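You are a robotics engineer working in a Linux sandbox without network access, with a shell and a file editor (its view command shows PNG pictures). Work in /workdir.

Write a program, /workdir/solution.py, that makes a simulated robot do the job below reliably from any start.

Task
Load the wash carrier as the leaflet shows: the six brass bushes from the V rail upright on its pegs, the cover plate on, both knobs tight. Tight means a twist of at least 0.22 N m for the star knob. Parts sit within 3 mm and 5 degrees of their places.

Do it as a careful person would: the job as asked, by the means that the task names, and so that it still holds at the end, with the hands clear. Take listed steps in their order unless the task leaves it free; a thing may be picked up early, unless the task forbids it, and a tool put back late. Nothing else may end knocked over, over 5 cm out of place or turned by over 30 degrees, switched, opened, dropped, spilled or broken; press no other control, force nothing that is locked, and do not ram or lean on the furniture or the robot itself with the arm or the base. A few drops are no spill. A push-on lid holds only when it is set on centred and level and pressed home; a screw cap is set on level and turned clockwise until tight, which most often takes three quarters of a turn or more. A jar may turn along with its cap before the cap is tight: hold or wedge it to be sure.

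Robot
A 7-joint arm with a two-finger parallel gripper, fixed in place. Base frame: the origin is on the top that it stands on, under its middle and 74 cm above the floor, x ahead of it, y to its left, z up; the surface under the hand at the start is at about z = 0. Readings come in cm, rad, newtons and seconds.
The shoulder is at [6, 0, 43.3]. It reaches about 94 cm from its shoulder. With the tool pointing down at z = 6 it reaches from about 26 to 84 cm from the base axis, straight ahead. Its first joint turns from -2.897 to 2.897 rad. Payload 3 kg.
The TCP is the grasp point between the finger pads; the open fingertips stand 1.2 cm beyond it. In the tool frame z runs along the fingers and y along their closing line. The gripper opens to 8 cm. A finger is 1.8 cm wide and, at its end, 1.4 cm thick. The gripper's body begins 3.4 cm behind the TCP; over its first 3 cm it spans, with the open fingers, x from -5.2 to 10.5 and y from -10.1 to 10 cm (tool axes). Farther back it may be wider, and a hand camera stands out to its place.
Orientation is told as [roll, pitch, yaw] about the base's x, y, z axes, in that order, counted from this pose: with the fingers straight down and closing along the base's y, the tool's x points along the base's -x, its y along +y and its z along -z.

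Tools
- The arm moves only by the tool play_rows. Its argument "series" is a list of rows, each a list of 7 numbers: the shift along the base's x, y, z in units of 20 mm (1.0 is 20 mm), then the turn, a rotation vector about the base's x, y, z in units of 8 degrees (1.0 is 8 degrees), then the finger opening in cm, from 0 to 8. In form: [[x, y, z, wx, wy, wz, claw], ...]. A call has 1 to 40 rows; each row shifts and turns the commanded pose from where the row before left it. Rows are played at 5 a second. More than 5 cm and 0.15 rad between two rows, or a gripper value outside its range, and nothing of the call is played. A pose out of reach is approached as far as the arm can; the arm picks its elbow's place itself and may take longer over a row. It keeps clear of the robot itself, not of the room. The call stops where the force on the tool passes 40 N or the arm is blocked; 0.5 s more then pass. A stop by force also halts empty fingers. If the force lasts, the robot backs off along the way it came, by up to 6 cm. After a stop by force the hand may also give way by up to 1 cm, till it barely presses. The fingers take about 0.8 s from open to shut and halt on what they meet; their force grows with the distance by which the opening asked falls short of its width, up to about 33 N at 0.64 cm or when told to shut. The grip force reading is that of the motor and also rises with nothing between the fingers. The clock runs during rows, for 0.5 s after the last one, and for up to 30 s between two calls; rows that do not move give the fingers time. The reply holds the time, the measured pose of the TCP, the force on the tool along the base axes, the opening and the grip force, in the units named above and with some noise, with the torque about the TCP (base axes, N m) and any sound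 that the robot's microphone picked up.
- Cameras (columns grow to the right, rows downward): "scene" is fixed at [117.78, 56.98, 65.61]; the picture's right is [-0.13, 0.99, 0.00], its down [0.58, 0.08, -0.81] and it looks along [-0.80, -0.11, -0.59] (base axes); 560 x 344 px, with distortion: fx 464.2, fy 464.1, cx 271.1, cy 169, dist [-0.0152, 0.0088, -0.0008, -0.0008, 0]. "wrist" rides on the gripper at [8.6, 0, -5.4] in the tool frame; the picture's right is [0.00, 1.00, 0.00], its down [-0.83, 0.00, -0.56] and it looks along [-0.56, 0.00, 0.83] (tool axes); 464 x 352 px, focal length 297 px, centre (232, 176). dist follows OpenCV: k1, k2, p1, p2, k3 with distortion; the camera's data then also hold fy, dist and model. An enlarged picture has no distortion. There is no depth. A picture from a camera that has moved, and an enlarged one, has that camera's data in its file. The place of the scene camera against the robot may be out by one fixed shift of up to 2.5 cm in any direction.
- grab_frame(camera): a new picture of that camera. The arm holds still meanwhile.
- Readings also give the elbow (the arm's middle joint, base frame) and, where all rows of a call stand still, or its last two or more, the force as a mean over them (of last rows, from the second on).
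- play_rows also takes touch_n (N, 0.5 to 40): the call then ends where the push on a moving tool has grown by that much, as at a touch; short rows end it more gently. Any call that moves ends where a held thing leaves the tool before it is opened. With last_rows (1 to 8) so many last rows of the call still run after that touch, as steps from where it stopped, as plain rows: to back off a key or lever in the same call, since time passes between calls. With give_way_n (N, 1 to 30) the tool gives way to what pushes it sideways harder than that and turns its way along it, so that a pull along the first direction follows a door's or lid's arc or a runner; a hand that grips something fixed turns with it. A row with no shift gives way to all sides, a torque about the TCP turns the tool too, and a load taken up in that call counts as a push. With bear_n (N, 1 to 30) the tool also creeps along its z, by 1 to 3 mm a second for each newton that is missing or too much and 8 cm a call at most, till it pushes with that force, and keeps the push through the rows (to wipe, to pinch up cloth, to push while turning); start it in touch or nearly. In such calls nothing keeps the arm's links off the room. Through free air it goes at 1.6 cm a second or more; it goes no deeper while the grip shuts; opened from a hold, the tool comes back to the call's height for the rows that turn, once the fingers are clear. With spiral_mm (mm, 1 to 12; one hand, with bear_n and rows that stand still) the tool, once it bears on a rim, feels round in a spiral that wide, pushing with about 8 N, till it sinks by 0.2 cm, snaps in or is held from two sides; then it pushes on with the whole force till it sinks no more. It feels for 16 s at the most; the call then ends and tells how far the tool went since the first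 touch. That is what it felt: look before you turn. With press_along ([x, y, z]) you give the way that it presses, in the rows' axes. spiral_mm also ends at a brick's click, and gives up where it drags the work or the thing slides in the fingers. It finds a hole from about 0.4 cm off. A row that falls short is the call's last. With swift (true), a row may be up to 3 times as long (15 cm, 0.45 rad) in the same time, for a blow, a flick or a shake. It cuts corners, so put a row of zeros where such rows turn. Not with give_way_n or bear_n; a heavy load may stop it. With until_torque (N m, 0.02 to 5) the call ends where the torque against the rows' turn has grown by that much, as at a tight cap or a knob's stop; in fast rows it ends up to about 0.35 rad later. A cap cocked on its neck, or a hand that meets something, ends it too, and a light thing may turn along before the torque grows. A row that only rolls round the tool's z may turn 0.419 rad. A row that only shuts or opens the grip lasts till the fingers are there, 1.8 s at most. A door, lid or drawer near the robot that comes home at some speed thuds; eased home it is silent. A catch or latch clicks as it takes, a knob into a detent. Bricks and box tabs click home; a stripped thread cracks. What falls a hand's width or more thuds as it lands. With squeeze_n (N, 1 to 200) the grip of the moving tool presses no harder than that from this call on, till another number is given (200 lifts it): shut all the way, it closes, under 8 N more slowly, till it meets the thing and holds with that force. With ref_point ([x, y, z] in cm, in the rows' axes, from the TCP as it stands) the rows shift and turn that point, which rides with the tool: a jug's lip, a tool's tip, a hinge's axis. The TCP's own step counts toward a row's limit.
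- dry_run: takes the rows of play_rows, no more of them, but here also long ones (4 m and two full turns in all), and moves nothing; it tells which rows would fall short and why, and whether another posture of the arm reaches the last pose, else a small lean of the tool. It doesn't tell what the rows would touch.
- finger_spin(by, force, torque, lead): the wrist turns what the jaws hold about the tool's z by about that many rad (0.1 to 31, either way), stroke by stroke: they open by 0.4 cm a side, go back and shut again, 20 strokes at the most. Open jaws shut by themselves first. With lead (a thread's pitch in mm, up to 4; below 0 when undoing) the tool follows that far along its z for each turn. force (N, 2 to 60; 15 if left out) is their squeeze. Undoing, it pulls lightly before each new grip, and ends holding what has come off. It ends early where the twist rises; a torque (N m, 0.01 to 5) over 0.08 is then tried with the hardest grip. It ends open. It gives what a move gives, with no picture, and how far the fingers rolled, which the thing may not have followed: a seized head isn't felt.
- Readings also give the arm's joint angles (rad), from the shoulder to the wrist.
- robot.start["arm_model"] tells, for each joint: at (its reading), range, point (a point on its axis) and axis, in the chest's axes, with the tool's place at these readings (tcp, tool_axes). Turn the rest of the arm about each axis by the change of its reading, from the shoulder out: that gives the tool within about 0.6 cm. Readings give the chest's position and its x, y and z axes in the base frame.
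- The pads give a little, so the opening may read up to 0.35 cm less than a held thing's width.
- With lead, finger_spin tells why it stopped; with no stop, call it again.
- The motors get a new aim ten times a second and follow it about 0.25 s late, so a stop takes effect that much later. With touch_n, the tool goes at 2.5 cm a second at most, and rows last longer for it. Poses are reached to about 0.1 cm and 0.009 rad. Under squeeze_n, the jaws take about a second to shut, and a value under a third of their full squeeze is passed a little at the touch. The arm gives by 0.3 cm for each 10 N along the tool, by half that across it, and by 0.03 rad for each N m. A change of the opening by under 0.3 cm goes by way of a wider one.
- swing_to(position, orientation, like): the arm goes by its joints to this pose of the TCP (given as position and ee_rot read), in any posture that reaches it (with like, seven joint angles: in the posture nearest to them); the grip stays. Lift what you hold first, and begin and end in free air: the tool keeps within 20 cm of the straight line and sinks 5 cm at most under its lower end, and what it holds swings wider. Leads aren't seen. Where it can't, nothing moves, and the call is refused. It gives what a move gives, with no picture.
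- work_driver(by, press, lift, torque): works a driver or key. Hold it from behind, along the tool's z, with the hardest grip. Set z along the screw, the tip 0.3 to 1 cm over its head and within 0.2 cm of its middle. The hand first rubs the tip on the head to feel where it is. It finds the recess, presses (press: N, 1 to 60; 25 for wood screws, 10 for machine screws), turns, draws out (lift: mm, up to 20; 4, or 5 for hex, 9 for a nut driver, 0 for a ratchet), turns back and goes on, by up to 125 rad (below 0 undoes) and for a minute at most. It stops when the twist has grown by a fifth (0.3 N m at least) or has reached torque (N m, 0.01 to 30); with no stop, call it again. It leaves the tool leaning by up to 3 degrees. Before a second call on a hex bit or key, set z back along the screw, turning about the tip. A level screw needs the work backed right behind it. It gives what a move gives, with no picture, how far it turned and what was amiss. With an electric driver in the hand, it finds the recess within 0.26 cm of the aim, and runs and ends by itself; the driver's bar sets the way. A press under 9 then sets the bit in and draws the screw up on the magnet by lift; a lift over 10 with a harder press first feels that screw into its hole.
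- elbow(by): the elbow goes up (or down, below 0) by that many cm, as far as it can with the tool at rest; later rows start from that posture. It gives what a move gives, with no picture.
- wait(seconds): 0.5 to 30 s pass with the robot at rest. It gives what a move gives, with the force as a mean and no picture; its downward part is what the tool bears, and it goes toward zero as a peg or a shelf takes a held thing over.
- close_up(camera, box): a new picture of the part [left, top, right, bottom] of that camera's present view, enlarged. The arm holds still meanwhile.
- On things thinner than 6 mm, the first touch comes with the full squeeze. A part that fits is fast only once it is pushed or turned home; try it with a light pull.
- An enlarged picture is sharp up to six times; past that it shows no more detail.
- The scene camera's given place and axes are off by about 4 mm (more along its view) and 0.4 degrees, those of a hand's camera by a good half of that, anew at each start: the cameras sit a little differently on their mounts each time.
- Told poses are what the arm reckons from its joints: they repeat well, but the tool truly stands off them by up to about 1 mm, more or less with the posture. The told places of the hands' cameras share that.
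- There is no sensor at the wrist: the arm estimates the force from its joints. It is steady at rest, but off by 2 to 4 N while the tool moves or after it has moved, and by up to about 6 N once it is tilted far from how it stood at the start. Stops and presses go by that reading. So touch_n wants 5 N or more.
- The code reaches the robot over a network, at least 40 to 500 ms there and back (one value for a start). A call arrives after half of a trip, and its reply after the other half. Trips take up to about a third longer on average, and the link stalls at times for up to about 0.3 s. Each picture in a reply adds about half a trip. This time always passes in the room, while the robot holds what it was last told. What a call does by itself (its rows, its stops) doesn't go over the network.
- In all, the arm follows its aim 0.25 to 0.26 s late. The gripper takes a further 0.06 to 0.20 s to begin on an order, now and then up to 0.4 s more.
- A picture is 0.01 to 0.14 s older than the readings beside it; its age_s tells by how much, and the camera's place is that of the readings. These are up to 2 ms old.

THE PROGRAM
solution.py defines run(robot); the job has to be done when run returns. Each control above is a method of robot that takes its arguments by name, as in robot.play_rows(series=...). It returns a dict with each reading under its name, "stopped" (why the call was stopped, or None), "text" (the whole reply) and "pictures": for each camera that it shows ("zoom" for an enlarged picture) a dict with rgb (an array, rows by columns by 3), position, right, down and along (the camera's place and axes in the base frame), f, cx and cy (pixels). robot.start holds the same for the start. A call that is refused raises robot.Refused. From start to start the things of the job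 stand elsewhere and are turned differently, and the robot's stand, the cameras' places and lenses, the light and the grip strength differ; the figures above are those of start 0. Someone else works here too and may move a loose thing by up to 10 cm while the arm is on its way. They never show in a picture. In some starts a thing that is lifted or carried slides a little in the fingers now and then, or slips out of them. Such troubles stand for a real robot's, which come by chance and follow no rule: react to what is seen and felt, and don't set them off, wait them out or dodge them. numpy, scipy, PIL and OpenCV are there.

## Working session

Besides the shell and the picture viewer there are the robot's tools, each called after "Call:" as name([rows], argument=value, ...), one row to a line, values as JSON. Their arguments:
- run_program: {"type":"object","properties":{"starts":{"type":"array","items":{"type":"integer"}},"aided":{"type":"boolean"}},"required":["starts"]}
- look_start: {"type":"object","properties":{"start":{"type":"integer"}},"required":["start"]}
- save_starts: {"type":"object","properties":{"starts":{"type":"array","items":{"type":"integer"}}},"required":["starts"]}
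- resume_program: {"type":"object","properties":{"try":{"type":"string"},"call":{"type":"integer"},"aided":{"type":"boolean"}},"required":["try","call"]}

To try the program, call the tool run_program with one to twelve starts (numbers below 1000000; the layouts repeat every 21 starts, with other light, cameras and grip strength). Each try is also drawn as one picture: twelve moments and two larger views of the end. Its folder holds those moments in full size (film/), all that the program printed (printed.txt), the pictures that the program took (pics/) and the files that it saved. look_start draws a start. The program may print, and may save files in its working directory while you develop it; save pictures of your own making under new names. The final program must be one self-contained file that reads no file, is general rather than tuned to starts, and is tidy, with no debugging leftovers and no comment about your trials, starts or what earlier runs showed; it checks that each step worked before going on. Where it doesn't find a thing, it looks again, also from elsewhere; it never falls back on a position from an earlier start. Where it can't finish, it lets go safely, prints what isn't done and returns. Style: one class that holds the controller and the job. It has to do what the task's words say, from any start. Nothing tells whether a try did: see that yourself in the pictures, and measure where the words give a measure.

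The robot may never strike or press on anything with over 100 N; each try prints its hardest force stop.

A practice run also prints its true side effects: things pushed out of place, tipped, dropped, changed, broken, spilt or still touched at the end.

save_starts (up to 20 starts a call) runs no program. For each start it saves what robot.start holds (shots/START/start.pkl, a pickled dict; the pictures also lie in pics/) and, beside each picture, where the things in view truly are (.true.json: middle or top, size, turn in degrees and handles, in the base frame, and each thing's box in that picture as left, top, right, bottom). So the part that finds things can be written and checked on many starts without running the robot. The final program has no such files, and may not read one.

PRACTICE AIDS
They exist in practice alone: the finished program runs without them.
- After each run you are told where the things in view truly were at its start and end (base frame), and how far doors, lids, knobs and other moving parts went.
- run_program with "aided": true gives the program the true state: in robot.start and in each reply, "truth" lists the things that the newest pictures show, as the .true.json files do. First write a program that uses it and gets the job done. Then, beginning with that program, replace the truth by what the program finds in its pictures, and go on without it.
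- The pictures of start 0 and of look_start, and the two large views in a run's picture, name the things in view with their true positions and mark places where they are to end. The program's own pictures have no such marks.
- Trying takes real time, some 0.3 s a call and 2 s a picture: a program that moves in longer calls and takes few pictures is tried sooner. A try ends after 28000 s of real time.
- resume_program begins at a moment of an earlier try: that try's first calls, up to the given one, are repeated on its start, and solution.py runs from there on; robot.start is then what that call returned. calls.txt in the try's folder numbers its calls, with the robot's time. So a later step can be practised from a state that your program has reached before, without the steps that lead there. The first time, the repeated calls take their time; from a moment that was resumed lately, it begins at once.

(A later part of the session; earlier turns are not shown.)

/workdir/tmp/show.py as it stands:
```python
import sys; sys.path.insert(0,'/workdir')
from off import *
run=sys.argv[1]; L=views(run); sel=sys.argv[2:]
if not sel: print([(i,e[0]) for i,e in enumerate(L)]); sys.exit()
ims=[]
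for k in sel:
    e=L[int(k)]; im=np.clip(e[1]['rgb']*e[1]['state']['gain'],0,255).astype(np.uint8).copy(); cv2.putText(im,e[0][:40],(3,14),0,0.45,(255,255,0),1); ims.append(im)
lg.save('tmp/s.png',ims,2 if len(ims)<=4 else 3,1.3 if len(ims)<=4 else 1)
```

```bash
cd /workdir && awk '/== .* put_knob_on/{f=1} f' runs/026_start40/log.txt | grep -v "fit_cover\|find_leaflet\|look_from" | cut -c1-190 | head -70; python tmp/show.py 026_start40 | tr ')' '\n' | tail -32 | tr '\n' ' '
```

```text
== 228 put_knob_on (0,)
    best recognise_knob 0.77
    fit recognise_knob 0.97 [41.72 21.15  0.  ] 18.08 by [0.08 0.   0.  ]
232 434s play_ grip<open_to  p [45.62, 25.03, 17.35] r [-0.17 27.5  44.92] f [-1.7, -1.1, -0.7] gap 5.59 0.0 
    plans knob_plans 264 14 0.7s cost 2.3 room 0.7 [-0.14  0.34  0.54  2.62 -0.66  0.29 -0.61]
233 436s swing pick_knob<put_knob_on  p [41.76, 21.15, 15.03] r [-0.11  0.29 93.11] f [-0.3, -0.2, 0.6] gap 5.59 0.1 
235 441s play_ pick_knob<put_knob_on {'touch_n': 20} p [41.7, 21.13, 5.89] r [ 0.29 -0.29 92.88] f [-0.6, -0.6, 1.4] gap 5.59 0.1 
    best recognise_knob 0.97
    fit recognise_knob 0.97 [41.76 21.24  0.  ] 18.09 by [-0.05 -0.06  0.  ]
237 444s play_ pick_knob<put_knob_on {'touch_n': 13.0} p [41.77, 21.23, 1.59] r [-0.17  0.   93.39] f [-1.1, -0.1, 0.8] gap 5.59 0.0 
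238 445s play_ grip<take  p [41.75, 21.24, 1.58] r [-0.17  0.   93.39] f [-1.1, -0.4, 0.8] gap 3.34 32.9 
239 448s play_ pick_knob<put_knob_on  p [41.81, 21.15, 8.14] r [-0.29  0.   92.99] f [-0.6, -0.5, 0.8] gap 0.0 23.0 stopped in row 9: the held thing left the tool; the commanded pose is now 
== 239 let_go ()
240 449s play_ grip<release  p [41.77, 21.13, 8.11] r [-0.29  0.   92.99] f [-1.0, -1.1, 0.2] gap 1.48 0.1 
241 454s play_ let_go<method {'touch_n': 20} p [41.7, 21.16, 18.02] r [-0.29  0.   92.93] f [-0.8, -0.5, -0.4] gap 1.48 0.1 
== 241 survey ()
242 458s play_ survey<method {'touch_n': 20} p [41.76, 21.22, 28.13] r [-0.29  0.   92.99] f [-0.9, -0.6, 0.7] gap 1.48 0.0 
== 248 put_knob_on (0,)
    best recognise_knob 0.80
    fit recognise_knob 0.93 [16.3 10.   0. ] 16.01 by [-0.05 -0.03  0.  ]
252 476s play_ grip<open_to  p [19.23, 10.58, 17.85] r [   0.11   -2.64 -180.02] f [-1.6, -0.5, 0.5] gap 5.59 0.1 
    plans knob_plans 264 2 0.6s cost 6.1 room 0.6 [ 0.99  0.11 -0.47  2.99  0.53  0.6  -0.03]
253 482s swing pick_knob<put_knob_on  p [40.25, 23.85, 28.3] r [-8.71  9.57 89.21] f [-0.6, -0.4, 0.2] gap 5.59 0.0 
254 484s swing pick_knob<put_knob_on  p [22.28, 10.11, 13.72] r [ 0.   29.91  0.92] f [0.3, -0.4, 0.6] gap 5.59 0.2 
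255 dry would fall short: row 4 (row 4: the arm would meet the robot's body; short by 4.0 cm and 0.0 rad; another posture of the arm reaches the last pose)
256 486s swing pick_knob<put_knob_on  p [24.01, 8.06, 12.21] r [ -0.29  42.   -14.09] f [-2.0, -1.8, 0.5] gap 5.59 0.0 
258 490s play_ pick_knob<put_knob_on {'touch_n': 20} p [18.34, 9.48, 5.52] r [  0.11  41.88 -13.98] f [-1.1, -1.6, -0.2] gap 5.59 0.1 
    best recognise_knob 0.69
    fit recognise_knob 0.82 [16.43  9.92  0.  ] 15.99 by [-0.03  0.01  0.  ]
260 493s play_ pick_knob<put_knob_on {'touch_n': 13.0} p [16.42, 9.99, 1.82] r [  0.57  41.6  -13.52] f [-2.7, -1.6, 2.3] gap 5.59 0.1 
261 495s play_ grip<take  p [16.43, 9.97, 1.87] r [  0.52  41.71 -13.69] f [-2.6, -0.7, 1.8] gap 3.42 32.8 
262 498s play_ pick_knob<put_knob_on  p [24.07, 8.02, 12.2] r [ -0.52  42.4  -14.32] f [-0.5, -1.9, -1.4] gap 3.42 33.1 
== 262 start_knob (0,)
    plans start_knob 16 10 0.2s cost 0.2 room 1.7 [-0.14  0.22 -0.14  2.65  0.19  1.    0.03]
263 501s swing start_knob<method  p [31.74, -5.65, 16.43] r [ -0.23  41.88 -27.79] f [-1.0, -1.5, -0.3] gap 3.42 33.0 
    fit measure_held 0.68 [31.69 -5.66 14.88] -58.32 by [-0.1   0.02  0.11]
    held knob False moved [0. 0. 0.] 0.0 at [31.74 -5.66 14.56] -27.6 tilt 0.2 true [31.7, -5.7, 15.7] 2.0 0
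266 503s play_ lower<start_knob  p [31.72, -5.64, 13.15] r [ -0.23  41.48 -27.79] f [-0.7, -2.0, 0.8] gap 3.42 33.6 
267 505s play_ lower<start_knob {'touch_n': 13.0} p [31.75, -5.88, 11.29] r [  0.17  41.6  -28.02] f [-0.2, -1.2, 1.6] gap 3.42 33.5 stopped in row 6: the force on the tool changed by as muc
268 506s play_ grip<release  p [31.72, -5.75, 11.26] r [  0.17  41.6  -28.02] f [0.2, -1.3, 0.3] gap 5.62 0.0 
269 508s play_ start_knob<method  p [31.73, -5.75, 16.3] r [  0.17  41.48 -28.13] f [-1.6, -2.0, -0.4] gap 5.62 0.1 
    plans look_at_knob 16 6 0.2s cost 5.3 room 0.8 [ 0.45  0.34 -0.88  2.69 -2.28 -0.35  0.83]
270 510s swing look_at_knob<look_at_knob  p [52.07, -19.64, 27.78] r [-21.83  10.37  12.2 ] f [-1.7, -0.3, -0.4] gap 5.62 0.1 
271 514s swing look_at_knob<look_at_knob  p [31.68, -5.67, 16.32] r [-0.23 -0.17 62.17] f [0.3, -0.5, 0.5] gap 5.62 0.1 
    best look_at_knob 0.99
    fit look_at_knob 0.96 [31.69 -5.78  9.52] 61.10 by [ 0.06 -0.02  0.  ]
    knob on stud [-13.8   0. ] [31.69 -5.78  9.52] gap 0.77 true [31.7, -5.9, 10.6] 1.0 0 cover true [44.9, -1.7, 10.3] 17.0 0
== 273 put_knob_on (1,)
    best recognise_knob 0.64
    fit recognise_knob 0.25 [48.26 20.57  0.  ] 29.22 by [-0.03  0.13  0.  ]
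    plans knob_plans 264 6 0.7s cost 3.0 room 0.3 [-0.07  0.41  0.44  2.45 -0.52  0.35 -0.73]
278 523s swing pick_knob<put_knob_on  p [48.24, 20.59, 15.02] r [-0.11  0.   89.21] f [-0.9, -1.4, 0.4] gap 5.62 0.2 
280 527s play_ pick_knob<put_knob_on {'touch_n': 20} p [48.28, 20.58, 5.94] r [-0.11  0.   89.32] f [-1.0, -1.0, 1.2] gap 5.62 0.0 
    best recognise_knob 0.55
    fit recognise_knob 0.22 [47.93 19.65  0.  ] 3.97 by [ 0.02 -0.01  0.  ]
282 531s play_ pick_knob<put_knob_on {'touch_n': 13.0} p [47.87, 19.66, 1.56] r [-0.11  0.   89.32] f [-0.6, -1.1, 0.4] gap 5.62 0.0 
283 532s play_ grip<take  p [47.87, 19.65, 1.56] r [-0.11  0.   89.32] f [-0.7, -0.9, 0.5] gap 0.0 21.7 
    SETBACK the fingers did not shut properly on the knob
== 283 let_go ()
284 533s play_ grip<release  p [47.86, 19.65, 1.56] r [-0.11  0.   89.32] f [-0.8, -1.1, 0.4] gap 1.48 0.1 
285 538s play_ let_go<method {'touch_n': 20} p [47.82, 19.65, 11.57] r [-0.11  0.   89.32] f [0.0, -1.0, -1.4] gap 1.48 0.1 
== 285 survey ()
286 543s play_ survey<method {'touch_n': 20} p [47.83, 19.63, 21.54] r [-0.11  0.   89.32] f [-0.4, -0.4, 1.1] gap 1.48 0.0 
== 292 put_knob_on (1,)
    best recognise_knob 0.53
    best recognise_knob 0.52
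== 298 let_go ()
299 561s play_ grip<release  p [44.48, 26.2, 27.42] r [ -0.23  27.39 135.1 ] f [-0.5, 1.1, 0.1] gap 3.0 0.0 
300 563s play_ let_go<method {'touch_n': 20} p [44.49, 26.13, 29.97] r [ -0.29  27.39 135.1 ] f [-0.9, 0.0, 0.0] gap 3.0 0.1 
== 300 survey ()
, (55, '246 look_from<survey' , (56, '248 look_from<check_cover' , (57, '250 look_from<locate_knob' , (58, '251 close_up<locate_knob' , (59, '259 close_up<pick_knob' , (60, '265 close_up<measure_held' , (61, '273 close_up<look_at_knob' , (62, '276 look_from<locate_knob' , (63, '277 close_up<locate_knob' , (64, '281 close_up<pick_knob' , (65, '288 look_from<survey' , (66, '290 look_from<survey' , (67, '292 look_from<check_cover' , (68, '294 look_from<locate_knob' , (69, '295 close_up<locate_knob' , (70, '297 look_from<locate_knob' , (71, '298 close_up<locate_knob' , (72, '303 look_from<survey' , (73, '305 look_from<survey' , (74, '307 look_from<check_cover' , (75, '312 look_from<survey' , (76, '314 look_from<survey' , (77, '316 look_from<survey' , (78, '318 look_from<check_cover' , (79, '320 look_from<locate_knob' , (80, '321 close_up<locate_knob' , (81, '326 look_from<survey' , (82, '328 look_from<survey' , (83, '330 look_from<check_cover' , (84, '332 look_from<locate_knob' , (85, '333 close_up<locate_knob' ] 
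```

```bash
cd /workdir && ls && wc -l src/*.py && cat src/00_head.py src/10_arm.py
```

```text
build.sh
dev.sh
dev_main.py
fake.py
kin.py
lay.py
lg.py
log.txt
meas.py
mont.py
off.py
old
pics
resume.txt
runs
scn.py
shots
solution.py
src
start0
tmp
   250 src/00_head.py
   359 src/10_arm.py
   291 src/20_vision.py
   261 src/30_find.py
   198 src/40_job.py
   144 src/41_cover.py
   166 src/42_knob.py
    62 src/49_work.py
     4 src/90_run.py
   117 src/dev_tail.py
  1852 total
"""Loads the wash carrier: six bushes upright on its pegs, the cover plate on, both star knobs tight.

Lengths are in cm and angles in rad. A pose is a 4 x 4 matrix in the robot's base frame.
"""
import collections
import contextlib
import copy
import functools
import itertools

import cv2
import numpy as np
from scipy import ndimage
from scipy.optimize import least_squares
from scipy.spatial.transform import Rotation

UP = np.array([0.0, 0.0, 1.0])
TOOL_DOWN = np.diag([-1.0, 1.0, -1.0])
DEG = np.pi / 180

BUSH_RADIUS, BUSH_BORE, BUSH_LENGTH, BUSH_PITCH, BUSH_CHAMFER = 2.72, 2.02, 6.7, 7.6, 0.13
RAIL_AXIS_HEIGHT, RAIL_HALF_LENGTH, WALL_DISTANCE = 5.95, 24.2, 36.0
CARRIER_HALF, CARRIER_TOP = (15.5, 8.0), 1.4
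PEGS = np.array([[x, y] for y in (4.3, -4.3) for x in (-8.6, 0.0, 8.6)])
PEG_TOP, PEG_RADIUS = 3.6, 2.0
STUDS = np.array([[-13.8, 0.0], [13.8, 0.0]])
STUD_TOP, STUD_RADIUS, THREAD_PITCH = 10.3, 0.4, 0.125
COVER_HALF, COVER_THICKNESS, COVER_HOLE = (15.54, 7.335), 0.74, 1.46
COVER_SEAT = CARRIER_TOP + BUSH_LENGTH
KNOB_SEAT, KNOB_START = COVER_SEAT + 0.65, STUD_TOP - 0.78
HANDLE_HALF, HANDLE_MIDDLE, HANDLE_TOP = (4.8, 0.8), 3.7, 4.4
KNOB_RADIUS, KNOB_HOLE, KNOB_HEIGHT, KNOB_PROFILE = 1.9, 0.41, 2.2, (1.9, 1.68, 1.42, 1.68)
LEAFLET_HALF_WIDTH, LEAFLET_LENGTH, LEAFLET_LEAN = 21.0, 30.6, 30 * DEG

TOUCH, TWIST, LONGEST_STRETCH = 13.0, 0.35, 71.2
WIDTH = {'bush': 5.35, 'cover': 1.6, 'knob': 3.5}
OPENING = {'bush': 7.5, 'cover': 4.5, 'knob': 5.6, 'holes': 7.2}
LEANS = np.array([0, 15, -15, 28, -30, -42]) * DEG
GRIP_HEIGHT = {'bush': BUSH_LENGTH - 1.3, 'cover': HANDLE_MIDDLE, 'knob': 2.1}
BODY = {'bush': (BUSH_RADIUS, -BUSH_LENGTH / 2, BUSH_LENGTH / 2), 'knob': (KNOB_RADIUS, 0.0, KNOB_HEIGHT)}

MAT_COLOUR = np.array([83.0, 110.0, 92.0], np.float32)
CELL = 0.5
CHART = np.stack(np.meshgrid(np.arange(-50, 125, CELL), np.arange(-115, 115, CELL), 0.0, indexing='ij'), -1)[:, :, 0]


def turn(axis, angle):
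    """The rotation matrix for an angle about an axis."""
    return Rotation.from_rotvec(unit(axis) * angle).as_matrix()


def unit(vector):
    vector = np.asarray(vector, float)
    return vector / np.linalg.norm(vector, axis=-1, keepdims=True)


def pose(position=(0, 0, 0), rotation=np.eye(3)):
    result = np.eye(4)
    result[:3, :3], result[:3, 3] = rotation, position
    return result


def flat(x, y, yaw, z=0.0):
    """The pose of something that stands level."""
    return pose((x, y, z), turn(UP, yaw))


def tool_pose(position, heading, lean=0.0, roll=0.0):
    """A tool pose: fingers leaning toward `heading`, the camera behind them, rolled about that direction."""
    return pose(position, turn(UP, heading) @ turn((1, 0, 0), roll) @ turn((0, 1, 0), -lean) @ TOOL_DOWN)


def level(frame, z=0.0):
    """The level pose at a frame's place and heading."""
    return flat(*frame[:2, 3], yaw_of(frame), z)


def lying(x, y, yaw, z):
    """The pose of a bush whose axis, its z, lies level along a heading."""
    return flat(x, y, yaw, z) @ pose(rotation=np.array([[0.0, 0, 1], [1, 0, 0], [0, 1, 0]]))


def shifted(frame, by):
    return pose(frame[:3, 3] + by, frame[:3, :3])


def place(frame, points):
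    """Points given in a frame, in the axes that the frame is given in."""
    return np.asarray(points, float) @ frame[:3, :3].T + frame[:3, 3]


def inverse(frame):
    return pose(-frame[:3, :3].T @ frame[:3, 3], frame[:3, :3].T)


def yaw_of(frame):
    return np.arctan2(frame[1, 0], frame[0, 0])


def wrap(angle, period=2 * np.pi):
    return (angle + period / 2) % period - period / 2


def tilt_of(frame):
    return np.arccos(np.clip(frame[2, 2], -1, 1))


def between(start, end, share):
    """The pose at a share of the straight way between two poses."""
    way = Rotation.from_matrix(end[:3, :3] @ start[:3, :3].T).as_rotvec()
    return pose(start[:3, 3] + share * (end[:3, 3] - start[:3, 3]),
                Rotation.from_rotvec(way * share).as_matrix() @ start[:3, :3])


def apart(start, end):
    """The distance and the angle between two poses."""
    return (np.linalg.norm(end[:3, 3] - start[:3, 3]),
            Rotation.from_matrix(end[:3, :3] @ start[:3, :3].T).magnitude())


def shell(low, high, step=0.7):
    """Points on the surface of a box."""
    axes = [np.linspace(a, b, max(2, int(np.ceil((b - a) / step)) + 1)) for a, b in zip(low, high)]
    grid = np.stack(np.meshgrid(*axes, indexing='ij'), -1).reshape(-1, 3)
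    return grid[(np.isclose(grid, low) | np.isclose(grid, high)).any(1)]


def ring(radius, z=0.0, count=24, centre=(0, 0)):
    angles = np.arange(count) * 2 * np.pi / count
    return np.c_[centre[0] + radius * np.cos(angles), centre[1] + radius * np.sin(angles), np.full(count, z)]


def block(frame, low, high):
    """A box as a solid: its pose, its half sizes and the radius that rounds its outline."""
    low, high = np.array(low, float), np.array(high, float)
    return frame @ pose((low + high) / 2), (high - low) / 2, 0.0


def post(frame, centre, radius, bottom, top):
    """A cylinder along a frame's z as a solid."""
    return frame @ pose((*centre, (bottom + top) / 2)), np.array([0, 0, (top - bottom) / 2]), radius


def corners_of(solid):
    """Points whose convex hull holds a solid."""
    frame, half, radius = solid
    return place(frame, (shell(-half, half, 999)[:, None] + ring(radius * 1.08, 0, 8)).reshape(-1, 3))


def distance_to(solids, points):
    """The distance of each point from the nearest solid; below zero inside one."""
    nearest = np.full(points.shape[:-1], 99.0, np.float32)
    points = points.astype(np.float32)
    for frame, half, radius in solids:
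        frame = frame.astype(np.float32)
        beyond = np.abs((points - frame[:3, 3]) @ frame[:3, :3]) - half.astype(np.float32)
        x, y, z = beyond[..., 0], beyond[..., 1], beyond[..., 2]
        side = np.hypot(np.maximum(x, 0), np.maximum(y, 0)) + np.minimum(np.maximum(x, y), 0) - np.float32(radius)
        nearest = np.minimum(nearest, np.hypot(np.maximum(side, 0), np.maximum(z, 0))
                             + np.minimum(np.maximum(side, z), 0))
    return nearest


def circle_edge(radius, z, centre=(0, 0), count=32, hole=False):
    """Edge points round a circle; each row holds a point, the edge's direction and the way out of the material."""
    outward = ring(1.0, 0.0, count)
    return np.c_[ring(radius, z, count, centre), np.cross(UP, outward), -outward if hole else outward]


def polygon_edge(corners, z, step, trim):
    """Edge points along a polygon whose corners run anticlockwise."""
    corners = np.c_[corners, np.full(len(corners), z)]
    rows = []
    for a, b in zip(corners, np.roll(corners, -1, 0)):
        along = unit(b - a)
        points = np.linspace(a + trim * along, b - trim * along, max(2, int(np.linalg.norm(b - a) / step)))
        rows.append(np.c_[points, np.tile(np.r_[along, np.cross(along, UP)], (len(points), 1))])
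    return np.vstack(rows)


def rectangle(half):
    return np.array([[-1, -1], [1, -1], [1, 1], [-1, 1]]) * half


def nudge(values):
    """The small motion for a shift and a rotation vector."""
    return pose(values[:3], Rotation.from_rotvec(values[3:6]).as_matrix())


def spread(frame, *steps):
    """Poses about a frame: all combinations of the shifts along and the turns about its axes."""
    steps = steps + ((0.0,),) * (6 - len(steps))
    values = np.stack(np.meshgrid(*steps, indexing='ij'), -1).reshape(-1, 6)
    motions = np.tile(np.eye(4), (len(values), 1, 1))
    motions[:, :3, :3], motions[:, :3, 3] = Rotation.from_rotvec(values[:, 3:]).as_matrix(), values[:, :3]
    return frame @ motions


def span(reach, step):
    """Evenly spaced values from -reach to reach."""
    return np.linspace(-reach, reach, 2 * int(round(reach / step)) + 1)


def ramp(values, low, high):
    return np.clip((values - low) / (high - low), 0, 1)


def whiteness(rgb):
    return np.minimum(rgb[..., 0], rgb[..., 2])


def blueness(rgb):
    return rgb[..., 2] - rgb[..., 0]


def goldness(rgb):
    return 1.5 * rgb[..., 0] - rgb[..., 2]


def shine(rgb):
    return 2 * rgb[..., 0] - rgb[..., 2]


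def darkness(rgb):
    return -3 * rgb[..., 1]


def greenness(rgb):
    return (rgb[..., 1] - (rgb[..., 0] + rgb[..., 2]) / 2) / (rgb[..., 1] + 10)


def colour_classes(rgb):
    """For each kind of surface, how much each pixel looks like it, from 0 to 1."""
    rgb = cv2.GaussianBlur(rgb, (0, 0), 0.8)
    red, green, blue = np.moveaxis(rgb, 2, 0)
    tint, greenish = (red - blue) / (np.maximum(red, blue) + 10), ramp(greenness(rgb), 0.07, 0.13)
    neutral = ramp(np.abs(tint), 0.24, 0.16)
    return {'mat': greenish * ramp(np.abs(tint + 0.09), 0.25, 0.17) * ramp(green, 45, 65),
            'white': (1 - greenish) * neutral * ramp(whiteness(rgb), 105, 130),
            'dark': (1 - greenish) * neutral * ramp(green, 135, 115),
            'blue': ramp(-tint, 0.28, 0.4) * ramp(blue, 60, 90),
            'brass': ramp(tint, 0.06, 0.16) * ramp(red, 85, 115) * ramp(red - green, -25, -10)
            * ramp(green - blue, 10, 20)}


SURFACE = {'cover': shell((*np.negative(COVER_HALF), 0), (*COVER_HALF, COVER_THICKNESS), 1.5),
           **{name: np.vstack([ring(radius, z, 12) for z in np.linspace(bottom, top, 4)])
              for name, (radius, bottom, top) in BODY.items()}}


class CarrierLoader:
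    """The controller and the job."""

    def __init__(self, robot):
        self.robot = robot
        self.load_arm_model(robot.start)
        self.opening = 8.0
        self.holding, self.held, self.load = None, None, np.zeros((0, 3))
        self.note(robot.start)
        self.gain, self.mount, self.calibrated = np.ones(3, np.float32), np.eye(4), False
        self.view = self.as_view(robot.start['pictures']['wrist'])
        self.camera_on_tool = inverse(self.tool) @ self.view['told']
        self.rail = self.carrier = self.cover = self.leaflet = None
        self.bushes, self.knobs, self.clutter, self.false_knobs = [], [], None, []
        self.mat, self.bench = np.zeros(CHART.shape[:2], bool), np.full(CHART.shape[:2], -99.0)
        self.filled, self.knobs_on, self.stud_axes, self.good_places = [], [], {}, []
        self.parking_tries, self.cover_on, self.tight = 3, False, False

    # ------------------------------------------------------------------ the arm's model

    def load_arm_model(self, start):
        model = start['arm_model']
        chest = pose(start['chest position'], np.array(start['chest axes']).T)
        self.model_angles = np.array(model['at'])
        self.low, self.high = np.array(model['range']).T
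        self.joint_points = place(chest, model['point'])
        self.joint_axes = unit(np.array(model['axis']) @ chest[:3, :3].T)
        self.model_tool = chest @ pose(model['tcp'], Rotation.from_matrix(np.array(model['tool_axes']).T).as_matrix())
        self.shoulder = self.joint_points[0]
        self.wrist_on_tool = place(inverse(self.model_tool), self.joint_points[4])
        camera = pose((9.4, 0, -6.8), turn((0, 1, 0), -34 * DEG))
        self.hand_body = np.vstack([
            shell((-1.9, -10.1, -5.0), (1.9, 10.1, -3.4)), shell((-2.8, -10.2, -11.5), (2.8, 10.2, -6.5), 1.5),
            shell((-5.3, -2.2, -8.3), (-2.9, 2.2, -4.4)), place(camera, shell((-1.3,) * 3, (1.3,) * 3)),
            np.linspace((3, 0, -9), (8, 0, -7), 6), shell((-4.3, -9.3, -15.5), (4.3, 0, -11.5), 2.0),
            ring(4.6, -11.4, 16)])

    def chain(self, postures):
        """For each posture: the tool's pose, a point on each joint's axis, and the axes."""
        count = len(postures)
        rotation, offset = np.tile(np.eye(3), (count, 1, 1)), np.zeros((count, 3))
        points, axes = np.empty((count, 7, 3)), np.empty((count, 7, 3))
        for joint, (point, axis) in enumerate(zip(self.joint_points, self.joint_axes)):
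            points[:, joint], axes[:, joint] = rotation @ point + offset, rotation @ axis
            angle = (postures[:, joint] - self.model_angles[joint])[:, None, None]
            cross = np.cross(np.eye(3), axis)
            rotation = rotation @ (np.eye(3) + np.sin(angle) * cross + (1 - np.cos(angle)) * (cross @ cross))
            offset = points[:, joint] - rotation @ point
        moved = np.tile(np.eye(4), (count, 1, 1))
        moved[:, :3, :3], moved[:, :3, 3] = rotation, offset
        return moved @ self.model_tool, points, axes

    def solve(self, targets, seeds, rounds=40, relax=True):
        """Postures for the target poses, each found from its seed, and which of them get there."""
        postures = np.array(seeds, float)
        middle, half = (self.high + self.low) / 2, (self.high - self.low) / 2
        for step in range(rounds + 1):
            tools, points, axes = self.chain(postures)
            error = np.c_[(targets[:, :3, 3] - tools[:, :3, 3]) / 30,
                          Rotation.from_matrix(targets[:, :3, :3] @ tools[:, :3, :3].transpose(0, 2, 1)).as_rotvec()]
            if step == rounds:
                return postures, np.abs(error).max(1) < 1e-3
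            rates = np.concatenate([np.cross(axes, tools[:, None, :3, 3] - points) / 30, axes], 2)
            spread = rates @ np.linalg.inv(rates.transpose(0, 2, 1) @ rates + 2e-3 * np.eye(6))
            change = (spread @ error[..., None])[..., 0]
            if relax and step < rounds - 8:
                wish = -np.sign(postures - middle) * np.maximum(np.abs(postures - middle) - (half - 0.45), 0)
                wish[:, 2] -= 0.15 * postures[:, 2]
                change += wish - (spread @ (rates.transpose(0, 2, 1) @ wish[..., None]))[..., 0]
            change *= np.minimum(1, 0.4 / (np.abs(change).max(1, keepdims=True) + 1e-9))
            postures = np.clip(postures + change, self.low + 0.03, self.high - 0.03)

    def seeds(self, target):
        """Some postures from which to look for a way to reach a pose."""
        offset = target[:3, 3] - self.shoulder
        bearing = np.arctan2(offset[1], offset[0])
        twist = wrap(bearing - np.arctan2(-target[0, 1], target[1, 1]) + 0.8) - 0.8
        reach = np.clip((np.hypot(*offset[:2]) - 30) / 50, 0, 1)
        plain = np.array([bearing, 0.2 + reach, 0, 2.6 - 1.6 * reach, 0, 0.6, twist])
        found = [self.joints, plain]
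        for side in (-1, 1):
            for roll in (1.3, 2.4):
                seed = plain + side * np.array([-0.3, 0, 0.3, 0, roll, 0, 0])
                seed[6] = wrap(twist - side * roll + 0.8) - 0.8
                found.append(seed)
        return np.clip(found, self.low + 0.2, self.high - 0.2)

    # ------------------------------------------------------------------ clearances
< truncated lines 373-390 >
...           found += self.clutter or []
        if self.rail is not None and 'rail' not in without:
            found += [block(self.rail, (-RAIL_HALF_LENGTH, -4, 0), (RAIL_HALF_LENGTH, 4, 1.0)),
                      block(self.rail, (-RAIL_HALF_LENGTH, -2.35, 0), (RAIL_HALF_LENGTH, 2.35, 4.2))]
            found += [block(self.rail, (end - 0.3, -2, 0), (end + 0.3, 2, 4.55)) for end in (-23.9, 23.9)]
        if self.leaflet is not None:
            board = self.leaflet @ pose(rotation=turn((1, 0, 0), -LEAFLET_LEAN))
            found.append(block(board, (-LEAFLET_HALF_WIDTH, 0, 0), (LEAFLET_HALF_WIDTH, 4, LEAFLET_LENGTH)))
            found.append(block(self.leaflet, (-LEAFLET_HALF_WIDTH, 9, 0), (LEAFLET_HALF_WIDTH, 19.5, 15)))
        if self.carrier is not None and 'carrier' not in without:
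            found.append(block(self.carrier, (*np.negative(CARRIER_HALF), 0), (*CARRIER_HALF, CARRIER_TOP)))
            if 'pegs' not in without:
                found += [post(self.carrier, peg, PEG_RADIUS, 0, PEG_TOP) for peg in PEGS]
        if self.carrier is not None and 'loaded' not in without:
            found += [post(self.carrier, PEGS[peg], BUSH_RADIUS, CARRIER_TOP, COVER_SEAT) for peg in self.filled]
        if self.carrier is not None and 'studs' not in without:
            found += [post(self.carrier, stud, STUD_RADIUS + 0.2, CARRIER_TOP, STUD_TOP) for stud in STUDS]
            found += [post(self.carrier, STUDS[stud], KNOB_RADIUS, COVER_SEAT, STUD_TOP + 1) for stud in self.knobs_on]
        if self.cover is not None and self.holding != 'cover':
            if 'plate' not in without:
                found.append(block(self.cover, (*np.negative(COVER_HALF), 0), (*COVER_HALF, COVER_THICKNESS)))
            if 'handle' not in without:
                found.append(block(self.cover, (*np.negative(HANDLE_HALF), 0), (*HANDLE_HALF, HANDLE_TOP)))
        found += [post(bush, (0, 0), BUSH_RADIUS, -BUSH_LENGTH / 2, BUSH_LENGTH / 2)
                  for bush in self.bushes['bush' in without:]]
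        found += [post(knob, (0, 0), KNOB_RADIUS, 0, KNOB_HEIGHT) for knob in self.knobs['knob' in without:]]
        return found

    @staticmethod
    def fingers(opening):
        half = opening / 2
        one = np.vstack([shell((-0.95, half, -0.6), (0.95, half + 1.45, 1.2), 0.5),
                         shell((-1.0, half + 0.8, -1.6), (1.0, half + 2.0, -0.6)),
                         shell((-1.05, half + 1.2, -3.4), (1.05, half + 2.6, -1.9))])
        return np.vstack([one, one * (1, -1, 1)])

    def room(self, tools, points, solids):
        """For each tool pose, the least distance between points that ride with the tool and the solids."""
        tools = np.asarray(tools)
        reach = np.linalg.norm(points, axis=1).max() + 4
        near = [solid for solid in solids if distance_to([solid], tools[:, :3, 3]).min() < reach]
        return np.concatenate([
            distance_to(near, points @ part[:, :3, :3].transpose(0, 2, 1) + part[:, None, :3, 3]).min(1)
            for part in np.array_split(tools, len(tools) // 50 + 1)])

    def arm_room(self, postures, solids):
        """For each posture, the least distance between the arm's links and the solids or the upper arm."""
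        tools, points, axes = self.chain(postures)
        elbow, wrist, tcp, along = points[:, 3], points[:, 4], tools[:, :3, 3], tools[:, :3, 2]
        balls = np.stack([elbow, (elbow + wrist) / 2, wrist, wrist + 5 * axes[:, 5], wrist - 5 * axes[:, 5],
                          tcp - 15 * along, tcp - 20 * along, tcp - 25 * along], 1)
        radii = np.array([8, 6.5, 6, 5, 5, 4.6, 4.8, 4.8])
        outer = (distance_to(solids, balls) - radii).min(1)
        upper = self.shoulder + np.linspace(0, 0.7, 5)[:, None, None] * (points[:, 2] - self.shoulder)
        inner = np.linalg.norm(balls[None, :, 2:] - upper[:, :, None], axis=3) - radii[2:] - 6.5
        return np.minimum(outer, inner.min((0, 2)))

    def stretch(self, tools):
        """For each tool pose, how far from the shoulder the wrist has to be."""
        along = tools[..., :3, 2]
        way = self.shoulder - tools[..., :3, 3] - self.wrist_on_tool[2] * along
        aside = np.linalg.norm(np.cross(way, along), axis=-1) - np.hypot(*self.wrist_on_tool[:2])
        return np.hypot(aside, (way * along).sum(-1))

    def strain(self, postures):
        """A cost for postures near the joints' ends or full stretch, with the elbow aside or the wrist turned over."""
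        margin = np.minimum(postures - self.low, self.high - postures)
        return (12 * (np.maximum(0.35 - margin, 0) ** 2).sum(1) + 0.4 * postures[:, 2] ** 2
                + 3 * np.maximum(0.9 - postures[:, 3], 0) + 5 * np.maximum(0.25 - postures[:, 5], 0)
                + 1.5 * np.maximum(np.abs(postures[:, 4]) - 1.6, 0))

    # ------------------------------------------------------------------ planning

    def plans(self, options, opening, without=(), load=None, least=0.15, keep=60):
        """The options that the arm can carry out, the best first.

        An option is a dict with its 'cost' and its 'poses': the first is where the arm swings to, the others follow
        in straight lines. Each plan gains 'posture' (at the first pose) and 'room'.
        """
        if not options:
            return []
        solids, all_solids = self.solids(without), self.solids({'bush', 'knob'}.intersection(without))
        ways = np.array([[between(a, b, share) for a, b in zip(option['poses'], option['poses'][1:])
                          for share in (0.0, 0.45, 0.75)] + [option['poses'][-1]] for option in options])
        count, length = ways.shape[:2]
        tips = self.fingers(opening) if load is None else np.vstack([self.fingers(opening), load])
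        tip_room = self.room(ways.reshape(-1, 4, 4), tips, solids).reshape(count, length).min(1)
        body_room = self.room(ways[:, -1], self.hand_body, all_solids)
        good = np.flatnonzero(np.minimum(tip_room, body_room) > least)
        if len(good):
            body_room[good] = self.room(ways[good].reshape(-1, 4, 4), self.hand_body,
                                        all_solids).reshape(-1, length).min(1)
        room = np.minimum(tip_room, body_room)
        costs = (np.array([option['cost'] for option in options]) + 4 * np.maximum(0.8 - tip_room, 0)
                 + 3 * np.maximum(1.2 - body_room, 0))
        order = [index for index in np.argsort(costs) if room[index] > least]
        found = []
        for first in range(0, len(order), keep):
            batch = order[first:first + keep]
            seeds = np.array([self.seeds(ways[index, -1]) for index in batch])
            owner = np.repeat(batch, seeds.shape[1])
            postures, reached = self.solve(ways[owner, -1], seeds.reshape(-1, 7))
            owner, postures = owner[reached], postures[reached]
            strain = np.zeros(len(owner))
            for step in range(length - 1, -1, -1):
                if not len(owner):
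                    break
                postures, reached = self.solve(ways[owner, step], postures, 10, relax=False)
                clear = self.arm_room(postures, all_solids)
                strain = np.maximum(strain, self.strain(postures) + 0.7 * np.maximum(4 - clear, 0))
                reached &= clear > 1.0
                owner, postures, strain = owner[reached], postures[reached], strain[reached]
            total = costs[owner] + strain + 0.25 * np.linalg.norm(postures - self.joints, axis=1)
            for index in set(owner):
                best = np.flatnonzero(owner == index)[total[owner == index].argmin()]
                found.append({**options[index], 'posture': postures[best], 'room': room[index], 'cost': total[best]})
            if found and first + keep < len(order):
                if min(plan['cost'] for plan in found) < costs[order[first + keep]] + 1:
                    break
        return sorted(found, key=lambda plan: plan['cost'])

    def swing_is_clear(self, start, end, solids, points, tight_ends):
        """Whether the arm can go from one posture to another by its joints.

        The ends that are marked as tight may lie nearer to things than the rest of the way.
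        """
        postures = np.linspace(start, end, int(np.abs(end - start).max() / 0.05) + 4)
        tools = self.chain(postures)[0]
        ends = tools[[0, -1], :3, 3]
        distances = np.linalg.norm(tools[:, None, :3, 3] - np.linspace(*ends, 30), axis=2)
        if distances.min(1).max() > 17 or tools[:, 2, 3].min() < ends[:, 2].min() - 4:
            return False
        for room, wanted in ((self.arm_room(postures, solids), 2.0), (self.room(tools, points, solids), 3.0)):
            for index in np.array([0, -1])[list(tight_ends)]:
                wanted = np.minimum(wanted, room[index] - 0.3 + 0.08 * distances[:, index])
            if (room < wanted).any():
                return False
        return True

    def route(self, goal):
        """The postures by way of which the arm gets to a posture, or None."""
        solids = self.solids()
        points = np.vstack([self.hand_body[::3], self.fingers(self.opening)[::3], self.load])
        if self.swing_is_clear(self.joints, goal, solids, points, (True, True)):
            return [goal]
        ends = np.array([self.joints, goal])
        stops = []
        for posture, tool in zip([*ends, ends.mean(0)], self.chain(np.vstack([ends, ends.mean(0)]))[0]):
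            outward = unit((tool[:3, 3] - self.shoulder) * (1, 1, 0))
            radius = np.hypot(*(tool[:3, 3] - self.shoulder)[:2])
            for rise in (0, 6, 13, 22):
                target = shifted(tool, UP * rise + outward * np.clip(50 - radius, -rise, rise))
                stop, reached = self.solve(target[None], posture[None], 20, relax=False)
                if reached[0] and self.arm_room(stop, solids)[0] > 2:
                    stops.append(stop[0])
            bearing = np.arctan2(outward[1], outward[0])
            twist = np.clip(posture[4] + posture[6], self.low[6] + 0.2, self.high[6] - 0.2)
            stops += [np.array([bearing, -0.1, 0, 2.2, *wrist])
                      for wrist in ((0, 1.0, posture[6]), (0, 0.3, twist), posture[4:] * (1, 0.3, 1))]
        nodes = [self.joints, goal, *stops]
        queue, done = [(0.0, [0])], set()
        while queue:
            queue.sort(key=lambda item: item[0] + np.abs(nodes[item[1][-1]] - goal).max())
            cost, way = queue.pop(0)
            last = way[-1]
            if last in done or (last and not self.swing_is_clear(nodes[way[-2]], nodes[last], solids, points,
                                                                 (way[-2] == 0, last == 1))):
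                continue
            if last == 1:
                return [nodes[index] for index in way[1:]]
            done.add(last)
            queue += [(cost + 0.6 + np.abs(nodes[last] - node).max(), way + [index])
                      for index, node in enumerate(nodes) if index not in done]
        return None

    # ------------------------------------------------------------------ moving

    def note(self, reply):
        """Takes over the readings of a reply."""
        self.reply = reply
        self.tool = pose(reply['position'], Rotation.from_euler('xyz', reply['ee_rot']).as_matrix() @ TOOL_DOWN)
        self.joints = np.array(reply['joint angles'])
        self.gap = reply['finger_gap']
        self.force = np.array(reply['wrist_force'])
        self.stopped = reply['stopped']
        if self.holding and self.gap < 0.6 * WIDTH[self.holding]:
            lost, self.holding, self.held, self.load = self.holding, None, None, np.zeros((0, 3))
            raise RuntimeError(f'the {lost} slipped out of the fingers')

    def swing(self, goal):
        """Swings to a posture through free air, by rows where the robot won't swing; tells whether it got there."""
        for stop in self.route(goal) or []:
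            way = self.chain(np.linspace(self.joints, stop, int(np.abs(stop - self.joints).max() / 0.4) + 3))[0]
            angles = Rotation.from_matrix(way[-1, :3, :3] @ TOOL_DOWN).as_euler('xyz')
            try:
                self.note(self.robot.swing_to(position=way[-1, :3, 3].tolist(), orientation=angles.tolist(),
                                              like=stop.tolist()))
            except self.robot.Refused:
                if not self.in_reach(way[1:]):
                    return False
                self.move(*way[1:], speed=15.0)
            self.need(not self.stopped, f'a swing was stopped ({self.stopped})')
        distance, angle = apart(self.tool, self.chain(goal[None])[0][0])
        return distance < 1.0 and angle < 0.05

    def in_reach(self, poses):
        """Whether the robot agrees to go through the poses from where it stands."""
        return 'would fall short' not in self.robot.dry_run(series=self.rows(poses, 25.0, 1.5)[:40])['text']

    def rows(self, poses, speed=10.0, spin=0.55):
        """Rows that lead through poses in straight lines, at a speed in cm/s and a rate of turn in rad/s."""
        rows, last = [], self.tool
        for target in poses:
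            distance, angle = apart(last, target)
            count = int(np.ceil(5 * max(distance / speed, angle / spin, 0.01)))
            shift = (target[:3, 3] - last[:3, 3]) / 2
            twist = Rotation.from_matrix(target[:3, :3] @ last[:3, :3].T).as_rotvec() / (8 * DEG)
            shares = np.r_[0.4, np.ones(count - 1), 0.6] if count > 1 else np.ones(1)
            rows += [[*(shift * share).tolist(), *(twist * share).tolist(), self.opening]
                     for share in shares / shares.sum()]
            last = target
        return rows

    def play(self, rows, **options):
        """Plays rows; tells whether all of them ran."""
        for first in range(0, len(rows), 40):
            self.note(self.robot.play_rows(series=rows[first:first + 40], **options))
            if self.stopped:
                return False
        return True

    def move(self, *poses, speed=10.0, spin=0.55, **options):
        """Moves in straight lines; tells whether the tool got to the last pose."""
        ran = self.play(self.rows(poses, speed, spin), **options)
        distance, angle = apart(self.tool, poses[-1])
        return ran and distance < 0.5 and angle < 0.04

    def grip(self, opening, **options):
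        self.opening = float(opening)
        self.play([[0.0] * 6 + [self.opening]], **options)

    def go(self, plans, tries=6):
        """Swings to the first plan's start from which the robot agrees to do the rest; gives that plan or None."""
        for plan in plans[:tries]:
            if self.swing(plan['posture']) and (len(plan['poses']) == 1 or self.in_reach(plan['poses'][1:])):
                return plan
        return None

    @staticmethod
    def need(condition, setback):
        """Ends the present step with a setback unless the condition holds."""
        if not condition:
            raise RuntimeError(setback)
```

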